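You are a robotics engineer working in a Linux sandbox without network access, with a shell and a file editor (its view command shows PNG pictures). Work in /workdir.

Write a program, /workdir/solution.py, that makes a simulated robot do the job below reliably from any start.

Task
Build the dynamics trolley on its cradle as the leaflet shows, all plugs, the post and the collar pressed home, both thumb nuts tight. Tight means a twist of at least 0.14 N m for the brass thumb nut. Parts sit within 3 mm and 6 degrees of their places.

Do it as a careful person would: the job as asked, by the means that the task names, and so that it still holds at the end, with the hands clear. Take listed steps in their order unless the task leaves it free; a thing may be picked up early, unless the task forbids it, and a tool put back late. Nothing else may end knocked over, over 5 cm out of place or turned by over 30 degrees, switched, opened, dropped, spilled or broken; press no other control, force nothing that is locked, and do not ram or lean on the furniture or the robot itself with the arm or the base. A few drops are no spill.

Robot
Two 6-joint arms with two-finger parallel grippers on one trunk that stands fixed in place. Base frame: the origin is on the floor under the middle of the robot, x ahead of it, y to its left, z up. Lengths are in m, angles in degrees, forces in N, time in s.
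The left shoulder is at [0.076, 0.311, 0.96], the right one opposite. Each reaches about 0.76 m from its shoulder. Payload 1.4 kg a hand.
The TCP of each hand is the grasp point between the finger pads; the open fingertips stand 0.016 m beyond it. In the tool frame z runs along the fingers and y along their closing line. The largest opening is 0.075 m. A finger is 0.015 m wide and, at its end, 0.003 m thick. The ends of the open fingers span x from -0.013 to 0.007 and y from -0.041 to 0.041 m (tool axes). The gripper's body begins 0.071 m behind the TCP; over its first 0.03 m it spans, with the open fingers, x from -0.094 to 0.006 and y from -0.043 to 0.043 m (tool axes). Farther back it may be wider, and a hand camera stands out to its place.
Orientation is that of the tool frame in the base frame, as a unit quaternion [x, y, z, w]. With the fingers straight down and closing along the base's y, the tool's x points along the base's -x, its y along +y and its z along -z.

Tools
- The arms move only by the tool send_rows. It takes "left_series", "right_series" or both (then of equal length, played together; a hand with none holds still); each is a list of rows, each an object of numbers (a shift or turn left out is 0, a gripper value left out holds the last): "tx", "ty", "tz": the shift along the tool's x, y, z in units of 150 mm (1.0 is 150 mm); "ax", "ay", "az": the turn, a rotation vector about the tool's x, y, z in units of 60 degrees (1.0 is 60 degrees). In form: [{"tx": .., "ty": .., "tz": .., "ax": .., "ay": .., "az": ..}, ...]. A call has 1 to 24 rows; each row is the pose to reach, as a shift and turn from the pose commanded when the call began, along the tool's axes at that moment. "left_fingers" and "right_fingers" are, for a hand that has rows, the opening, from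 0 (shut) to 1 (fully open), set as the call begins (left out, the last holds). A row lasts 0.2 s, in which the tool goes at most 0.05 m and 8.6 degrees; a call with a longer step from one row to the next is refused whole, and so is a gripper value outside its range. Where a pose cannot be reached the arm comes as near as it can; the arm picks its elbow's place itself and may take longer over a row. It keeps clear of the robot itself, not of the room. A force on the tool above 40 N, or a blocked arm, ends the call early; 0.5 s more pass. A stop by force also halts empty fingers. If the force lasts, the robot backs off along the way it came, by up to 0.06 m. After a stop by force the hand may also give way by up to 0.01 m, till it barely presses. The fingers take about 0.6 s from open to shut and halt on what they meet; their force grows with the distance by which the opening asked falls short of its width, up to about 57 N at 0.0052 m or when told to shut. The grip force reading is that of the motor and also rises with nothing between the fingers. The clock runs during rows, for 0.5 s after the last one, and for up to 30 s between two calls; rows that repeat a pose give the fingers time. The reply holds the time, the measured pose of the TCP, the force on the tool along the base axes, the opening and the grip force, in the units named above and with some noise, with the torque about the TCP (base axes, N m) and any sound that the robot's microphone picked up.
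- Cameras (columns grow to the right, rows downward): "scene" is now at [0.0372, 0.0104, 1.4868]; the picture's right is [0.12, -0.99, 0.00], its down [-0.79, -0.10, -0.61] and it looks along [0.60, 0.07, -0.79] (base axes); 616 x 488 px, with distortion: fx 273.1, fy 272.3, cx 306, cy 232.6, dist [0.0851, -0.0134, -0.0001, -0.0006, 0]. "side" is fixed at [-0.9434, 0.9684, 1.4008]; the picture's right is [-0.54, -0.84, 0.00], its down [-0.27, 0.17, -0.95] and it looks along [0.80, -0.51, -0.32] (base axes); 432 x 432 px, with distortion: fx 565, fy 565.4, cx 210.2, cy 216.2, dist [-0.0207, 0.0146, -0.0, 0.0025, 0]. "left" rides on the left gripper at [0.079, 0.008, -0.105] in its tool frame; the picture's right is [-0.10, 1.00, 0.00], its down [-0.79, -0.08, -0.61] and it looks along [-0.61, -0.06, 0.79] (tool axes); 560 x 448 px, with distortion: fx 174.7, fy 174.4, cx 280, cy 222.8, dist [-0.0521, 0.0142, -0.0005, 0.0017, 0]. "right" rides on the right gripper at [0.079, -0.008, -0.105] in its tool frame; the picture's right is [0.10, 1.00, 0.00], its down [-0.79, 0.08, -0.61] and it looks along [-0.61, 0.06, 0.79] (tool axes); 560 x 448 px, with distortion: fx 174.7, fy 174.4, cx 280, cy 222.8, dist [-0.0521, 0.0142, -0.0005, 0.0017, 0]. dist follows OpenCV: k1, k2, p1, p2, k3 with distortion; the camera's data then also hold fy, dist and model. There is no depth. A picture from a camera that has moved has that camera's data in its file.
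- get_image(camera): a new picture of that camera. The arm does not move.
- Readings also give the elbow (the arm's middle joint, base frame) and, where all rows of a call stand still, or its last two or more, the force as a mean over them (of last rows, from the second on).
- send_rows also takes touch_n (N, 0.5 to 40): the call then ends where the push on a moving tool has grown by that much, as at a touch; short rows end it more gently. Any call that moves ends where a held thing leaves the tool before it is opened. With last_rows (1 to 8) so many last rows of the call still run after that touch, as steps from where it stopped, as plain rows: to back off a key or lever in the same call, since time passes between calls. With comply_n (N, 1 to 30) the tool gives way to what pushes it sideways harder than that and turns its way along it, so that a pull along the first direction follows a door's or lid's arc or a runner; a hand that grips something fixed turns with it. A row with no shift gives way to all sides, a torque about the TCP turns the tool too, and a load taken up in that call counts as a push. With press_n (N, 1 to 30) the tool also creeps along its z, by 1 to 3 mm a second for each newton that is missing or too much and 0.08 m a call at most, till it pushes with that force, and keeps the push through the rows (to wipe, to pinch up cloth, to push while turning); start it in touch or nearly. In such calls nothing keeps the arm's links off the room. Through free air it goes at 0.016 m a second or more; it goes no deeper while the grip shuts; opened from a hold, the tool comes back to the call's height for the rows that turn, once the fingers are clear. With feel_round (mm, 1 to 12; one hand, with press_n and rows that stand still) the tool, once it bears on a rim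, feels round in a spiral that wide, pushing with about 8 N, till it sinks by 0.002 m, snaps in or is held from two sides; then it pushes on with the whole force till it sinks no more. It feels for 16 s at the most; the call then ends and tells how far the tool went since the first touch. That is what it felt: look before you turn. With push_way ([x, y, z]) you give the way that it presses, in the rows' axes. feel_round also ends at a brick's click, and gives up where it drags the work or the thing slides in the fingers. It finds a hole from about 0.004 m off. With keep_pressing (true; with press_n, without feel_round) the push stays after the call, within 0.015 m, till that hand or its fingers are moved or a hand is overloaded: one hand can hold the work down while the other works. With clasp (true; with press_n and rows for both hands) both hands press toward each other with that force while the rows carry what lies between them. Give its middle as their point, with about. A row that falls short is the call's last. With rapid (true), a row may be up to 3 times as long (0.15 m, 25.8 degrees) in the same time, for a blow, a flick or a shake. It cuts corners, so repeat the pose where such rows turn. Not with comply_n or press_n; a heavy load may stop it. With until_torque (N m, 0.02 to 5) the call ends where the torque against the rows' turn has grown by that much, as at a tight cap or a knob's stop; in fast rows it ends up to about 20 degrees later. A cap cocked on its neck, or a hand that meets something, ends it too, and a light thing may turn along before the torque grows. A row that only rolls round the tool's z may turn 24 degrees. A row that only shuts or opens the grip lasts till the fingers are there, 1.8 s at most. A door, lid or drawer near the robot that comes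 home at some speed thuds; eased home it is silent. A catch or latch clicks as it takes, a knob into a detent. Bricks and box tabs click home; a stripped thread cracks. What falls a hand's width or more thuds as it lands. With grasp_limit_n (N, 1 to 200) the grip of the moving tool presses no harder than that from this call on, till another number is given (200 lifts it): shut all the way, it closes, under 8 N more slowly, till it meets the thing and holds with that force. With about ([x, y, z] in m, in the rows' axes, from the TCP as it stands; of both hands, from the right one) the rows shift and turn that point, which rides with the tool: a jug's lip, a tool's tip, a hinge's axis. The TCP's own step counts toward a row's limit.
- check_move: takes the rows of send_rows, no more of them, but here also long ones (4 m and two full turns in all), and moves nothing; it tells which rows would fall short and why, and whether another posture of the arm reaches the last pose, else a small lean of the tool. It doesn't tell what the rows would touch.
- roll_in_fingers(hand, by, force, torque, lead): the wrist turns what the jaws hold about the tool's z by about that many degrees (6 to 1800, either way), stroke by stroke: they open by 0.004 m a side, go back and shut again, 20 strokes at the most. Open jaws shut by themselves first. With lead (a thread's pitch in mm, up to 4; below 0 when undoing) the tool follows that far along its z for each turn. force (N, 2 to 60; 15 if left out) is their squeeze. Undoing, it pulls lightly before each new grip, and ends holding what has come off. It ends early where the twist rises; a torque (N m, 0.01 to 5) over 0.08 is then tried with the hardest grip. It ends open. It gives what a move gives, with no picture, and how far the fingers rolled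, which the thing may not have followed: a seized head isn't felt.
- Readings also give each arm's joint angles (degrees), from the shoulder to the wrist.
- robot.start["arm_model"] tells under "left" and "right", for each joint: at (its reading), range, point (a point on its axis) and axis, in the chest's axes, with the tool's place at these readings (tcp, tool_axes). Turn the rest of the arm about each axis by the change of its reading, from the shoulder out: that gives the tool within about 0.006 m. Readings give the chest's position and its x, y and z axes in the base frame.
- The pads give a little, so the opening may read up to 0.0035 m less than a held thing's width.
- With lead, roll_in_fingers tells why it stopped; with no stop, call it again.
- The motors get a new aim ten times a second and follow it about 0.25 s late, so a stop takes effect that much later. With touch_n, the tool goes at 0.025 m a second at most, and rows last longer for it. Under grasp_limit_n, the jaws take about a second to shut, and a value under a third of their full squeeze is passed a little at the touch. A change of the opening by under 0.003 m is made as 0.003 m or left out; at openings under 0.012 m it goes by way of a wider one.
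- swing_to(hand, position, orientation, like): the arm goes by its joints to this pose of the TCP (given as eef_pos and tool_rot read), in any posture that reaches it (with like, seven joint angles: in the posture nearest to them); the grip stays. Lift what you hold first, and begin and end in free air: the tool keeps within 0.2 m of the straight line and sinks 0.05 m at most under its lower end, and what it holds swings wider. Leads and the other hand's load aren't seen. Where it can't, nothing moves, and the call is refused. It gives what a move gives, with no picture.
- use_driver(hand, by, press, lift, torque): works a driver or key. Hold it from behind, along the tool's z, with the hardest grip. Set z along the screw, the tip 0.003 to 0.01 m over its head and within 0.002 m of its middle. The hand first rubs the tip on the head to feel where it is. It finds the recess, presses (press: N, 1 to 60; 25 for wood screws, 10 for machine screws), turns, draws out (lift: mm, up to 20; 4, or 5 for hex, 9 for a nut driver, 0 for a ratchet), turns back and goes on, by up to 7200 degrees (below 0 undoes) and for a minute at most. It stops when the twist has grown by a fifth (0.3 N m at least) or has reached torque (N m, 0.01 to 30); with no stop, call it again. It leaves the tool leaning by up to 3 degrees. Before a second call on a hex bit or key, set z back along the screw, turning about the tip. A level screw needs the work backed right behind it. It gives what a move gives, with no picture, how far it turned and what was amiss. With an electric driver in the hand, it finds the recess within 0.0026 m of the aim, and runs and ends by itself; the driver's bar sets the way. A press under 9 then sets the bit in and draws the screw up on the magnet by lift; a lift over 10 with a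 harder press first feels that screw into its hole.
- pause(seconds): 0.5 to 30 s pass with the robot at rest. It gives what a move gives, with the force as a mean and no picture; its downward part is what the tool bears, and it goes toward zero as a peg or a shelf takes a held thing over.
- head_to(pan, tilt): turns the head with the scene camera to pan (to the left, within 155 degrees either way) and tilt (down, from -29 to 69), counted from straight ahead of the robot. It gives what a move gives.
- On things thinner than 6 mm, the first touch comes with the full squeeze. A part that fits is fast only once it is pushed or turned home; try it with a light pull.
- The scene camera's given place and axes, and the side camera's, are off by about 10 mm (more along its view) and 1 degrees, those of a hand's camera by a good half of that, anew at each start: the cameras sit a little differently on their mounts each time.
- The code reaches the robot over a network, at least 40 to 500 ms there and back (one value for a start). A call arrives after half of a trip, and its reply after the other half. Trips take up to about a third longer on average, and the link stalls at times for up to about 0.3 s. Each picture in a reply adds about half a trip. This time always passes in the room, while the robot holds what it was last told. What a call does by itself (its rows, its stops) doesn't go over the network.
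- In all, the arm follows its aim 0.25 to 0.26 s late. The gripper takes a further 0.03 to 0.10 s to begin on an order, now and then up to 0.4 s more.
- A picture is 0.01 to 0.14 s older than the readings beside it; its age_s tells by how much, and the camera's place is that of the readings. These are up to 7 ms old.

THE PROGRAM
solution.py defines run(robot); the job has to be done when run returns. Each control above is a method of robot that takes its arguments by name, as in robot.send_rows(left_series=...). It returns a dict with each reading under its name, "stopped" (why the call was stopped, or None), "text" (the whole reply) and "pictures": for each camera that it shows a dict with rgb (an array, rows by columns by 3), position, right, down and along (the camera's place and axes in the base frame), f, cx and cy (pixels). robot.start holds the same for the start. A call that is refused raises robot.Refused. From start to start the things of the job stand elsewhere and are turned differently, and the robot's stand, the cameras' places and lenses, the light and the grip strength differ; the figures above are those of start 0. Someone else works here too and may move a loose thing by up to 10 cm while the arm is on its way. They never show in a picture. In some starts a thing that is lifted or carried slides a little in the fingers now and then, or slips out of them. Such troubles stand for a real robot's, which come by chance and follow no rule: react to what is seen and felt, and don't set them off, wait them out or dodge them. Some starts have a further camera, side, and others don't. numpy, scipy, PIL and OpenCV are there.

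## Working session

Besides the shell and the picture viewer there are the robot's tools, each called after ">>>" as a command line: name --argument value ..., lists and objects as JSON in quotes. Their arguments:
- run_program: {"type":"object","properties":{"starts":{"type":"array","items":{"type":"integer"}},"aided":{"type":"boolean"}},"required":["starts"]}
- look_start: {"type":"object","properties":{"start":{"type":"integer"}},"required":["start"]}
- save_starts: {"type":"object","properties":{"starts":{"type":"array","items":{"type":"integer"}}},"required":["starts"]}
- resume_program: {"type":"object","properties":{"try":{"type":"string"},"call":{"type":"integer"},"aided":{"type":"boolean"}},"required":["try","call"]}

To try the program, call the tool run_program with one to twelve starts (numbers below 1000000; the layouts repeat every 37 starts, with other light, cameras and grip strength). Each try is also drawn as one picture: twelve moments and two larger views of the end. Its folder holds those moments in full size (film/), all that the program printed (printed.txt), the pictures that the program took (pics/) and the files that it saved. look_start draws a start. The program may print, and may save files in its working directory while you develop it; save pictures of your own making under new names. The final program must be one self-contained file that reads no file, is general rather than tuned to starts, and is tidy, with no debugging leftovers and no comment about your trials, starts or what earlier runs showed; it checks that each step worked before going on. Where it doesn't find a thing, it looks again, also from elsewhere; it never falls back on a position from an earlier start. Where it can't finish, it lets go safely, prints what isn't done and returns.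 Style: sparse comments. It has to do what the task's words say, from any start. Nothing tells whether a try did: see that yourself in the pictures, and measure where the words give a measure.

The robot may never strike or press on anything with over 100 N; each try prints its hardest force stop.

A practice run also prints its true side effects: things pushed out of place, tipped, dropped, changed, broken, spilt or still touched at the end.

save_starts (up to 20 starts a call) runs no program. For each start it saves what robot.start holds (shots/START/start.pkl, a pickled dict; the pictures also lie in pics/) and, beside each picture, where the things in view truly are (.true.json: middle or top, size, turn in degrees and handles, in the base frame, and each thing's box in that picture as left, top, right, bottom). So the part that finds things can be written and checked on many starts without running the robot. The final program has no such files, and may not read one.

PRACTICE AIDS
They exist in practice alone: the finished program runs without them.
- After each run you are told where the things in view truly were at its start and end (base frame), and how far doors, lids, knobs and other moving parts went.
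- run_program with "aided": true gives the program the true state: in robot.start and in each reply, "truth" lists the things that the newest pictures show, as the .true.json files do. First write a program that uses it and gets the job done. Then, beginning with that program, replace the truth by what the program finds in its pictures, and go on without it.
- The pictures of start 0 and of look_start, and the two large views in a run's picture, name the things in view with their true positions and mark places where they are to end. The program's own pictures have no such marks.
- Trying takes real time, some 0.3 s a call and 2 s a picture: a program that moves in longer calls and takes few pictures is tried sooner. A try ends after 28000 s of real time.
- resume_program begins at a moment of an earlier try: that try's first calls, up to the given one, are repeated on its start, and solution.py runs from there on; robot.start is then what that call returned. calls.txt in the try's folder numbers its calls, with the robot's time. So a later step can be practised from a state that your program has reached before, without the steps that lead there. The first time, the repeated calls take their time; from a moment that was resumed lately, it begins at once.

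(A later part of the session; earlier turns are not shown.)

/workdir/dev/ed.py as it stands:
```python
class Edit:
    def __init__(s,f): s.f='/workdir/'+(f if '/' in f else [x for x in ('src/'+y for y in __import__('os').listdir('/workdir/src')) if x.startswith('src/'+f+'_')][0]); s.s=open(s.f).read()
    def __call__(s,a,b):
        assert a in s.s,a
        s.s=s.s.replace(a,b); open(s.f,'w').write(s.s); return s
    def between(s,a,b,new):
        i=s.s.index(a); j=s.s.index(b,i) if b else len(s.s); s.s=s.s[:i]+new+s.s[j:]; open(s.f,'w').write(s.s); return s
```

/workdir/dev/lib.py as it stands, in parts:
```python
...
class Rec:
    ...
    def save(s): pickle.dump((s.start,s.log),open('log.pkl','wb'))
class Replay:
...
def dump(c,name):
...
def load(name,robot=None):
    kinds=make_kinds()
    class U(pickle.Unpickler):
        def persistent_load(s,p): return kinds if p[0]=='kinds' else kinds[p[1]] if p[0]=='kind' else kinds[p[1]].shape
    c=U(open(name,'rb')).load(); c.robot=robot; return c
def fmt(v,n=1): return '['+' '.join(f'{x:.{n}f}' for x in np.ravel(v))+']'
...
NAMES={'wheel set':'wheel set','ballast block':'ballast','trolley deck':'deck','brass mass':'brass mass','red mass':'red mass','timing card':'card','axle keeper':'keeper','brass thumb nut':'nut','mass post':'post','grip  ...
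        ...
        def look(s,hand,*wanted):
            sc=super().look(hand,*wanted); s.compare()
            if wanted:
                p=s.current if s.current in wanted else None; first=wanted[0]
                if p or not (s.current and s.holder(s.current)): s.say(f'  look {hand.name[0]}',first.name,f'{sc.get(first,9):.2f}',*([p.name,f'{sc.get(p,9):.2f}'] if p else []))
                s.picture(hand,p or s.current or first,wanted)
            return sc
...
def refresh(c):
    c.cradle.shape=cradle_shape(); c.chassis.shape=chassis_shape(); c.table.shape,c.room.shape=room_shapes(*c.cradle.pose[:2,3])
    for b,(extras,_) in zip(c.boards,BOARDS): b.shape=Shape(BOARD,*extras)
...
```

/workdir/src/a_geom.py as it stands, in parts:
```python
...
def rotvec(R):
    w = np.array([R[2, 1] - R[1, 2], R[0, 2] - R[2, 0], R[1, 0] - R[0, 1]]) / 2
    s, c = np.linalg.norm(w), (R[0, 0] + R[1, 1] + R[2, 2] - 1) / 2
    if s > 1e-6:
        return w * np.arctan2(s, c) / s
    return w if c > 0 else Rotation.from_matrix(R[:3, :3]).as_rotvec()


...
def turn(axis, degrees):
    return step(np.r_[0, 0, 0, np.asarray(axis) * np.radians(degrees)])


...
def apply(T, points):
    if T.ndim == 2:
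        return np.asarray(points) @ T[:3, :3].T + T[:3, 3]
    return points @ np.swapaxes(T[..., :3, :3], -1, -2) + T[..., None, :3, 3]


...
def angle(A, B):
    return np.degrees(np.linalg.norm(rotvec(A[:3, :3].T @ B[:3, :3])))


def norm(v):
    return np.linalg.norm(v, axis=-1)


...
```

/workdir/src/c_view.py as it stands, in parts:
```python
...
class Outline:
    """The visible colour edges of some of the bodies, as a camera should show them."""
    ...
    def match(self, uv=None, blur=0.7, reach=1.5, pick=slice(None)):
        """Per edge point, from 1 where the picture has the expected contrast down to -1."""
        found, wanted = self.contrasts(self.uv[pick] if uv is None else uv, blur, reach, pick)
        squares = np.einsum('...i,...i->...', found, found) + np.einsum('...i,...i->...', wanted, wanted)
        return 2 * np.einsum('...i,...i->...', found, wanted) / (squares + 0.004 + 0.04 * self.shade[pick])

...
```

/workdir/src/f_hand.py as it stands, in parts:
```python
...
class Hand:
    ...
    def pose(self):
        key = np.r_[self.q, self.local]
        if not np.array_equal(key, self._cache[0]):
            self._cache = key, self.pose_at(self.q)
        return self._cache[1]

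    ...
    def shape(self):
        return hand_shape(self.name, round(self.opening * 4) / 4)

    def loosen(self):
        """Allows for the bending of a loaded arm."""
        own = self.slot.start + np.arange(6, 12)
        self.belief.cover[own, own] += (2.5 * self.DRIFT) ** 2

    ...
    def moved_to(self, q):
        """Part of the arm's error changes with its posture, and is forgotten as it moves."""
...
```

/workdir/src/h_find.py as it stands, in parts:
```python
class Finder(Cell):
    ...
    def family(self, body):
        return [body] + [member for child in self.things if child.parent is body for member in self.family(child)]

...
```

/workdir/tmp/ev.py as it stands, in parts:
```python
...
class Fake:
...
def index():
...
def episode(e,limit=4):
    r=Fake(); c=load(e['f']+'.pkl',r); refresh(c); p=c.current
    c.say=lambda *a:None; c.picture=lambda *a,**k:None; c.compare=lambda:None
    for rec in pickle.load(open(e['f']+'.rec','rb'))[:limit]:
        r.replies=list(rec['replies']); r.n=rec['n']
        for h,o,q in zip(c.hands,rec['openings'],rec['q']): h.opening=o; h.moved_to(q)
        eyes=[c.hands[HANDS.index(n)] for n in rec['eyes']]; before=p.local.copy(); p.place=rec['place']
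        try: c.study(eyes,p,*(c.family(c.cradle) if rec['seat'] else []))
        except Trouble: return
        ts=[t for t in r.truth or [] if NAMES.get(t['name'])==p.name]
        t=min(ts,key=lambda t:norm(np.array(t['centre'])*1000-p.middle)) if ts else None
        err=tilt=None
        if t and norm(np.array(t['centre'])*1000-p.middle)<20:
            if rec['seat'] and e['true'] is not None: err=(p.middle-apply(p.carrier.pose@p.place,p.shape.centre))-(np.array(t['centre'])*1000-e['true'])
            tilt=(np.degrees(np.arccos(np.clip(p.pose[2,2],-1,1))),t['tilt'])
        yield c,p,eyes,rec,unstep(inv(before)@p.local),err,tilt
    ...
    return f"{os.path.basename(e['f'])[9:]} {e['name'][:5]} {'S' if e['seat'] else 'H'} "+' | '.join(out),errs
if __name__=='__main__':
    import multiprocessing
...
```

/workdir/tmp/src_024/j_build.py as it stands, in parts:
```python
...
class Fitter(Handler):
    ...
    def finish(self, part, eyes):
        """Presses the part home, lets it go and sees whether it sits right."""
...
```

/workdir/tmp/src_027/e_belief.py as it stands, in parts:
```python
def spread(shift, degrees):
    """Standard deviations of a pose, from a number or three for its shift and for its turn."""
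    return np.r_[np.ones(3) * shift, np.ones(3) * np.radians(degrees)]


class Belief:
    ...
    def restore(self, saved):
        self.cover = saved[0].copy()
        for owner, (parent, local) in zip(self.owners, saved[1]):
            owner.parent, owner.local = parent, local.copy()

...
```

View /workdir/tmp/a.png

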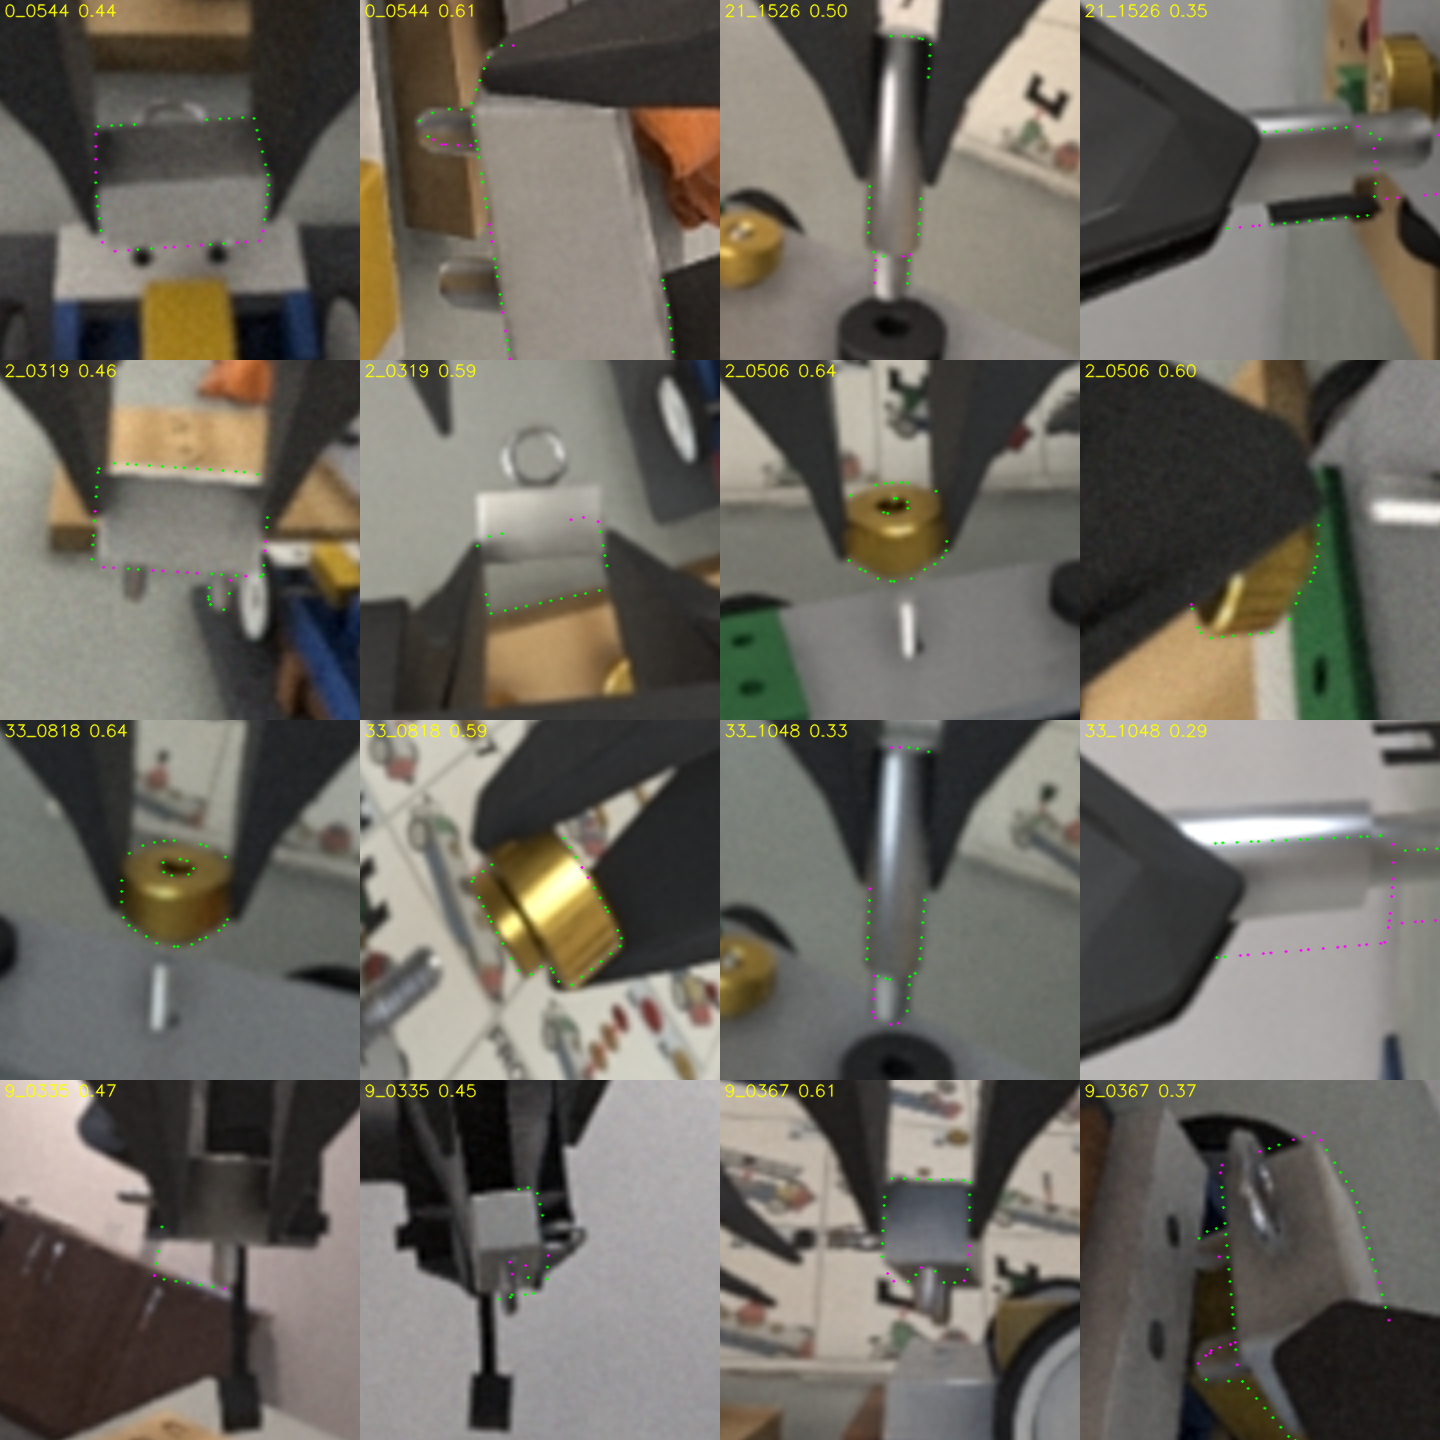

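```bash
cd /workdir/tmp && cat > ed2.py <<'EOF'
from ev import *
ids=sys.argv[1:]
for e in index():
    key=os.path.basename(e['f'])[9:]
    if key in ids:
        c=load(e['f']+'.pkl'); p=c.current; before=p.local.copy()
        for c,p,eyes,rec,moved,err,tilt in episode(e,1):
            h=p.parent; d=apply(p.local,p.shape.centre)-apply(before,p.shape.centre); w=rotvec(p.local[:3,:3]@before[:3,:3].T)
            print(key,e['name'],'tool shift',fmt(d),'rot',fmt(np.degrees(w)),'world',fmt(h.pose[:3,:3]@d),'gravity in tool',fmt(-h.pose[2,:3],2),'centre in tool',fmt(apply(before,p.shape.centre)),'open',h.opening)
EOF
python3 ed2.py 0_0103 0_0176 16_0331 1_0222 23_0242 30_0417 33_0237 6_0105 9_0229 9_0249 0_0308 2_0337 2_0373 0_0066 21_0228; cat mv.py; python3 mv.py 027 023 024 025 | tail -70
```

```text
0_0066 wheel set tool shift [-0.4 0.2 2.3] rot [-1.1 -1.2 -0.5] world [0.1 -0.4 -2.3] gravity in tool [0.00 0.02 1.00] centre in tool [-0.7 39.9 24.0] open 6.8999999999999995
0_0103 ballast tool shift [4.0 0.1 4.7] rot [-0.1 5.2 0.2] world [-2.3 0.1 -5.7] gravity in tool [0.32 -0.00 0.95] centre in tool [-2.1 -0.2 20.7] open 59.1
0_0176 keeper tool shift [-1.3 -0.0 2.7] rot [0.9 -0.7 -0.2] world [0.1 2.7 -1.2] gravity in tool [0.66 0.03 0.75] centre in tool [7.7 0.3 14.1] open 17.2
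0_0308 tow eye tool shift [5.8 0.8 2.9] rot [1.3 5.5 -2.3] world [-2.0 -5.5 2.9] gravity in tool [-0.80 0.15 0.57] centre in tool [-7.5 -0.5 14.4] open 31.0
16_0331 ballast tool shift [0.9 -0.0 -2.0] rot [-0.7 3.8 0.7] world [-2.2 -0.0 -0.1] gravity in tool [0.93 -0.01 0.36] centre in tool [2.8 0.4 26.3] open 59.2
1_0222 keeper tool shift [-3.3 -0.2 4.6] rot [0.1 -0.0 -1.0] world [-0.2 -5.1 -2.4] gravity in tool [0.48 0.00 0.88] centre in tool [1.9 0.3 19.0] open 17.0
21_0228 keeper tool shift [-0.9 -0.6 0.3] rot [1.1 -5.0 -0.3] world [0.7 -0.6 0.6] gravity in tool [0.85 -0.03 0.53] centre in tool [9.6 0.4 23.0] open 38.800000000000004
23_0242 keeper tool shift [-3.0 0.2 4.7] rot [1.4 -1.5 -0.2] world [-0.2 5.3 -1.7] gravity in tool [0.64 0.01 0.77] centre in tool [5.1 -0.4 14.4] open 17.0
2_0337 tow eye tool shift [5.2 -0.2 1.6] rot [-0.6 -1.4 0.3] world [-1.0 -4.4 3.0] gravity in tool [-0.77 0.03 0.64] centre in tool [-4.1 0.6 20.5] open 30.700000000000003
2_0373 tow eye tool shift [3.2 -0.0 -6.5] rot [-0.1 -5.0 1.2] world [0.0 0.8 7.3] gravity in tool [-0.54 -0.00 0.84] centre in tool [0.9 -0.1 21.7] open 30.700000000000003
30_0417 keeper tool shift [-2.0 -0.1 2.8] rot [-0.3 -2.0 -0.9] world [0.1 1.0 -3.3] gravity in tool [-0.34 0.01 0.94] centre in tool [8.2 0.0 18.7] open 17.1
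33_0237 ballast tool shift [1.5 0.2 -2.5] rot [-0.7 -0.3 -2.4] world [-2.7 0.1 1.1] gravity in tool [0.61 -0.03 0.79] centre in tool [-0.6 0.1 21.6] open 59.5
6_0105 ballast tool shift [4.2 -0.1 2.7] rot [0.8 6.5 0.7] world [-0.9 -3.2 -3.8] gravity in tool [0.60 0.64 0.49] centre in tool [-1.9 -0.0 18.8] open 59.2
9_0229 keeper tool shift [-2.5 -0.0 -1.2] rot [1.0 0.2 0.2] world [1.5 -0.7 2.3] gravity in tool [0.66 -0.56 0.50] centre in tool [4.1 0.3 15.9] open 38.9
9_0249 keeper tool shift [-4.7 -0.1 1.1] rot [0.1 -6.9 -2.2] world [0.3 -3.6 3.2] gravity in tool [0.83 0.07 0.56] centre in tool [12.9 0.4 14.7] open 16.9
import sys,re,glob,numpy as np
for f in sorted(sum((glob.glob(f'/workdir/runs/{r}_*/log.txt') for r in sys.argv[1:]),[])):
    part=''; prev=''; n=0; out=[]
    for l in open(f):
        m=re.search(r'PLAN (.*?) [\d.inf]+ \[',l)
        if m: part=m[1]; prev=''
        if 'HOME' in l and 'True' in l.split('[')[0]: part=''
        m=re.search(r'^#(\d+).*locate (\w+) ([\d.-]+) moved \[(.*?)\]\[(.*?)\] (T\S*.*)',l)
        if m and part:
            n+=1; d=np.array(m[4].split(),float); a=np.array(m[5].split(),float)
            if np.linalg.norm(d)>3.2 or np.linalg.norm(a[:2] if part in('nut','wheel set','post','collar','brass mass','red mass') else a)>6: out.append(f"   #{m[1]} {part} {m[3]} d{np.linalg.norm(d):.0f} a[{m[5]}] {m[6].strip()}")
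    print(f.split('/')[3],n); print('\n'.join(out[:9]))
023_start7 0

024_start0 0

024_start19 0

024_start2 0

024_start23 0

024_start33 0

024_start7 0

025_start0 63
   #333 tow eye 0.40 d8 a[0.6 -3.2 0.8] T?
025_start1 10

025_start23 37

025_start26 19

025_start4 54
   #498 deck 0.62 d1 a[0.4 -0.5 -6.6] T[-2.3 0.5 -0.3]/2
   #1107 card 0.82 d4 a[-0.4 3.3 -1.2] T[-1.7 -0.6 0.5]/2
025_start7 91
   #1084 post 0.43 d10 a[1.9 -1.3 -0.5] T[-6.7 -1.8 10.7]/5
   #1563 card 0.81 d3 a[-0.6 -2.7 -0.1] T[-5.9 -1.8 0.5]/3
027_start0 69
   #105 ballast 0.48 d6 a[-5.8 0.5 -0.5] T[-2.6 -1.0 -1.4]/4
   #310 tow eye 0.86 d6 a[-0.4 -4.0 2.2] T?
   #546 tow eye 0.48 d2 a[0.8 -9.3 -0.3] T?
027_start1 32
   #224 keeper 0.66 d6 a[-0.6 -0.1 0.8] T[-2.6 -0.4 1.1]/1
027_start14 2

027_start16 42

027_start2 34
   #181 ballast 0.40 d2 a[8.9 0.9 0.4] T[-1.8 -0.7 -1.1]/6
   #339 tow eye 0.82 d5 a[0.2 3.0 -0.4] T?
   #375 tow eye 0.66 d7 a[0.6 -2.0 -0.8] T?
027_start21 91
   #230 keeper 0.47 d1 a[7.0 -0.2 -0.9] T[-4.2 0.0 0.1]/6
027_start23 50
   #244 keeper 0.64 d6 a[1.2 1.3 -0.7] T[0.9 -1.5 0.1]/2
   #319 tow eye 0.47 d3 a[0.9 -17.6 1.0] T?
   #345 tow eye 0.47 d3 a[0.0 23.8 0.5] T?
   #776 nut 0.58 d12 a[55.4 32.7 -0.3] T[0.1 -0.4 -1.7]/1
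   #812 nut 0.57 d7 a[17.9 6.2 -1.8] T[0.2 -2.4 -6.1]/58
027_start26 24

027_start30 40
   #419 keeper 0.60 d3 a[0.4 -1.8 0.8] T[-2.9 -2.9 0.9]/3
   #528 tow eye 0.59 d8 a[22.3 -1.8 -0.2] T?
   #534 tow eye 0.56 d8 a[-25.2 1.5 0.9] T?
   #537 tow eye 0.44 d30 a[-42.0 0.1 0.5] T?
027_start33 47
   #239 ballast 0.50 d4 a[0.6 1.7 -0.2] T[-0.9 0.8 0.4]/2
   #820 nut 0.65 d1 a[5.5 -4.7 0.6] T[-1.6 -0.0 0.1]/1
   #1102 post 0.41 d4 a[-1.6 -1.1 -0.2] T[-5.1 -0.9 5.6]/9
   #1131 post 0.44 d6 a[0.0 2.7 -0.4] T[-2.6 -1.2 9.4]/8
   #1159 post 0.60 d6 a[0.1 -7.8 1.2] T[-1.1 -3.6 1.9]/9
   #1190 post 0.38 d2 a[5.1 -5.9 -0.1] T[-2.5 1.3 8.7]/1
027_start6 40
   #107 ballast 0.88 d6 a[-6.6 -0.3 -1.0] T[-3.4 -3.0 -0.3]/42
   #632 nut 0.46 d4 a[-0.3 -0.9 1.1] T[-2.1 -2.2 -0.6]/2
027_start9 63
   #251 keeper 0.61 d5 a[1.4 6.0 2.0] T[-2.7 -3.8 1.3]/9
   #369 tow eye 0.57 d1 a[-8.9 -0.5 -2.4] T?
```

```bash
cd /workdir && cat > tmp/e5.py <<'EOF'
from ed import Edit
c=Edit('c')
c("k = np.flatnonzero(facing[:, 0] != facing[:, 1])","k = np.flatnonzero(np.where(shape.finish[shape.owner, 1] > 0, facing.any(1), facing[:, 0] != facing[:, 1]))")
c("0.62 * outer[mirrors]","0.78 * outer[mirrors]")
EOF
PYTHONPATH=dev python3 tmp/e5.py; cd tmp; cat > hy.py <<'EOF'
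"""hy.py NAMES OUT: records all hypotheses for true and perturbed priors."""
from ev import *
def stats(c,p,eyes):
    bodies=c.bodies(); out=[]
    for eye in eyes:
        o=Outline(eye.picture,eye.camera.pose,[(b.shape,b.pose) for b in bodies],[bodies.index(p)])
        out.append(o.match() if len(o.uv) else np.zeros(0))
    return out
def one(e):
    r=Fake(); c=load(e['f']+'.pkl',r); refresh(c); p=c.current; key=os.path.basename(e['f'])[9:]
    c.say=lambda *a:None; c.picture=lambda *a,**k:None; c.compare=lambda:None
    rec=pickle.load(open(e['f']+'.rec','rb'))[0]; r.replies=list(rec['replies']); hand=p.parent
    for h,o,q in zip(c.hands,rec['openings'],rec['q']): h.opening=o; h.moved_to(q)
    eyes=[c.hands[HANDS.index(n)] for n in rec['eyes']]
    for eye in eyes: c.look(eye,*(c.family(c.cradle) if rec['seat'] else []),*([hand] if eye is not hand and os.environ.get('FING') else []))
    before=c.belief.save(); prior=p.local.copy(); rng=np.random.default_rng(5); res=[]; ref=None
    for trial in range(3):
        local=prior
        if trial:
            a=rng.uniform(0,6.28); m=apply(ref,p.shape.centre); local=at(*rng.uniform(4,7)*np.array([np.cos(a),0,np.sin(a)]))@at(*m)@turn(EY,rng.normal(0,3))@at(*-m)@prior
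        hs=[]
        for n,(shift,swing) in enumerate(((0.15,0.4),(2,1.5),(5,3))):
            for order in itertools.permutations(eyes) if n else [eyes]:
                c.belief.restore(before); p.local=local; p.loosen(spread((shift,.1,shift),(.2,swing,.2)),hand.pose)
                for eye in order: c.belief.fit(eye.picture,eye.camera,c.bodies(),[p])
                if ref is None: ref=p.local.copy()
                d=lambda A,B:norm(apply(A,p.shape.centre)-apply(B,p.shape.centre))
                hs.append(dict(n=n,m=stats(c,p,eyes),jump=d(p.local,local),off=d(p.local,ref),rot=angle(p.local,ref)))
        res.append(hs)
    return key,e['name'],res
if __name__=='__main__':
    import multiprocessing
    names=sys.argv[1].split(',')
    skip='0_0103 0_0176 1_0222 23_0242 30_0417 6_0105 9_0249 0_0308 2_0337 2_0373 23_0810 33_0237 16_0331 9_0229 0_0544 9_1211 0_1166 23_0552'.split()
    es=[e for e in index() if (names==['all'] or e['name'] in names) and os.path.basename(e['f'])[9:] not in skip]
    with multiprocessing.Pool(2) as pool: pickle.dump(pool.map(one,es,1),open(sys.argv[2],'wb'))
EOF
export OMP_NUM_THREADS=1 OPENBLAS_NUM_THREADS=1; time python3 hy.py 'post,tow eye' hy1.pkl; cat > hs.py <<'EOF'
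import pickle,sys,numpy as np
for key,name,res in pickle.load(open(sys.argv[1],'rb')):
    f=lambda h:'/'.join(f"{m.mean() if len(m) else 0:.2f}({len(m)})" for m in h['m'])
    sc=lambda h:sum(min(len(m),60)*m.mean() for m in h['m'] if len(m))/(sum(min(len(m),60) for m in h['m'])+5)
    out=[]
    for hs in res:
        b=max(hs[1:],key=sc); out.append(f"{sc(hs[0]):.2f}>{sc(b):.2f} j{b['jump']:.0f} off{b['off']:.0f}")
    print(key,name[:4],f(res[0][0]),' || '.join(out))
EOF
python3 hs.py hy1.pkl
```

```text
0_0296 tow  0.42(73)/0.55(48) 0.46>0.48 j2 off2 || 0.48>0.53 j2 off5 || 0.47>0.49 j2 off2
0_0313 tow  0.72(63)/0.60(170) 0.64>0.65 j1 off1 || 0.46>0.65 j6 off1 || 0.64>0.65 j4 off1
0_1093 post 0.54(49)/0.59(89) 0.54>0.56 j2 off0 || 0.47>0.56 j6 off0 || 0.54>0.52 j5 off0
1_0367 tow  0.56(79)/0.54(132) 0.53>0.54 j1 off0 || 0.41>0.54 j6 off0 || 0.54>0.54 j4 off0
21_0439 tow  0.56(55)/0.32(138) 0.42>0.57 j17 off15 || 0.34>0.57 j16 off15 || 0.50>0.49 j4 off2
21_1526 post 0.52(41)/0.38(47) 0.42>0.44 j1 off2 || 0.37>0.38 j6 off2 || 0.35>0.37 j12 off13
23_0314 tow  0.72(106)/0.42(131) 0.55>0.54 j2 off0 || 0.53>0.55 j6 off0 || 0.44>0.55 j5 off0
26_0314 tow  0.70(92)/0.42(164) 0.54>0.54 j1 off0 || 0.42>0.54 j7 off0 || 0.54>0.54 j4 off0
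2_0319 tow  0.47(72)/0.36(40) 0.41>0.54 j7 off6 || 0.57>0.57 j2 off7 || 0.38>0.51 j12 off8
2_0342 tow  0.67(51)/0.61(184) 0.61>0.61 j1 off0 || 0.59>0.60 j5 off0 || 0.61>0.61 j5 off0
30_0513 tow  0.71(49)/0.84(58) 0.75>0.76 j1 off1 || 0.74>0.75 j4 off2 || 0.73>0.78 j5 off1
30_0526 tow  0.77(74)/0.84(54) 0.77>0.77 j1 off0 || 0.75>0.77 j8 off1 || 0.74>0.76 j2 off1
33_0454 tow  0.57(59)/0.51(116) 0.52>0.51 j1 off0 || 0.48>0.50 j6 off0 || 0.36>0.52 j5 off1
33_1048 post 0.37(48)/0.31(83) 0.32>0.46 j3 off7 || 0.17>0.47 j4 off7 || 0.33>0.37 j6 off5
6_0392 tow  0.74(70)/0.57(68) 0.63>0.64 j3 off3 || 0.57>0.64 j4 off2 || 0.62>0.64 j4 off0
6_0407 tow  0.66(53)/0.63(49) 0.61>0.63 j4 off2 || 0.45>0.60 j8 off0 || 0.60>0.63 j1 off2
6_0413 tow  0.50(56)/0.51(168) 0.48>0.50 j1 off0 || 0.50>0.51 j6 off0 || 0.47>0.51 j5 off0
9_0293 tow  0.55(65)/0.50(126) 0.51>0.49 j2 off0 || 0.50>0.53 j5 off0 || 0.43>0.52 j6 off0
9_0302 tow  0.56(47)/0.71(44) 0.60>0.62 j1 off0 || 0.59>0.63 j6 off0 || 0.62>0.63 j3 off1
9_0317 tow  0.62(43)/0.79(44) 0.67>0.64 j2 off1 || 0.63>0.64 j4 off3 || 0.64>0.64 j1 off3
9_0335 tow  -0.11(17)/0.50(33) 0.27>0.58 j12 off12 || 0.16>0.57 j15 off10 || 0.49>0.56 j7 off10
9_0367 tow  0.72(36)/0.30(121) 0.43>0.55 j3 off3 || 0.43>0.56 j8 off3 || 0.47>0.57 j3 off3
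9_0406 tow  0.41(46)/0.60(92) 0.50>0.51 j0 off0 || 0.53>0.51 j6 off0 || 0.51>0.50 j4 off0
9_1060 post 0.59(47)/0.75(69) 0.65>0.66 j1 off0 || 0.52>0.66 j6 off0 || 0.65>0.66 j5 off0
real	0m30.920s
user	0m57.669s
sys	0m1.088s
```

```bash
cd /workdir && wc -l src/*.py dev/*.py
```

```text
   213 src/a_geom.py
   177 src/b_models.py
   142 src/c_view.py
    71 src/d_chain.py
   176 src/e_belief.py
   137 src/f_hand.py
   262 src/g_cell.py
   277 src/h_find.py
   188 src/i_plan.py
   447 src/j_build.py
    91 src/k_turn.py
   137 src/l_run.py
    58 dev/ba.py
    53 dev/ba2.py
     7 dev/ed.py
    37 dev/ex.py
    21 dev/go.py
   171 dev/lib.py
    17 dev/mock.py
    49 dev/models.py
     1 dev/models_over.py
    10 dev/plot.py
    18 dev/show.py
     9 dev/truth.py
  2769 total
```

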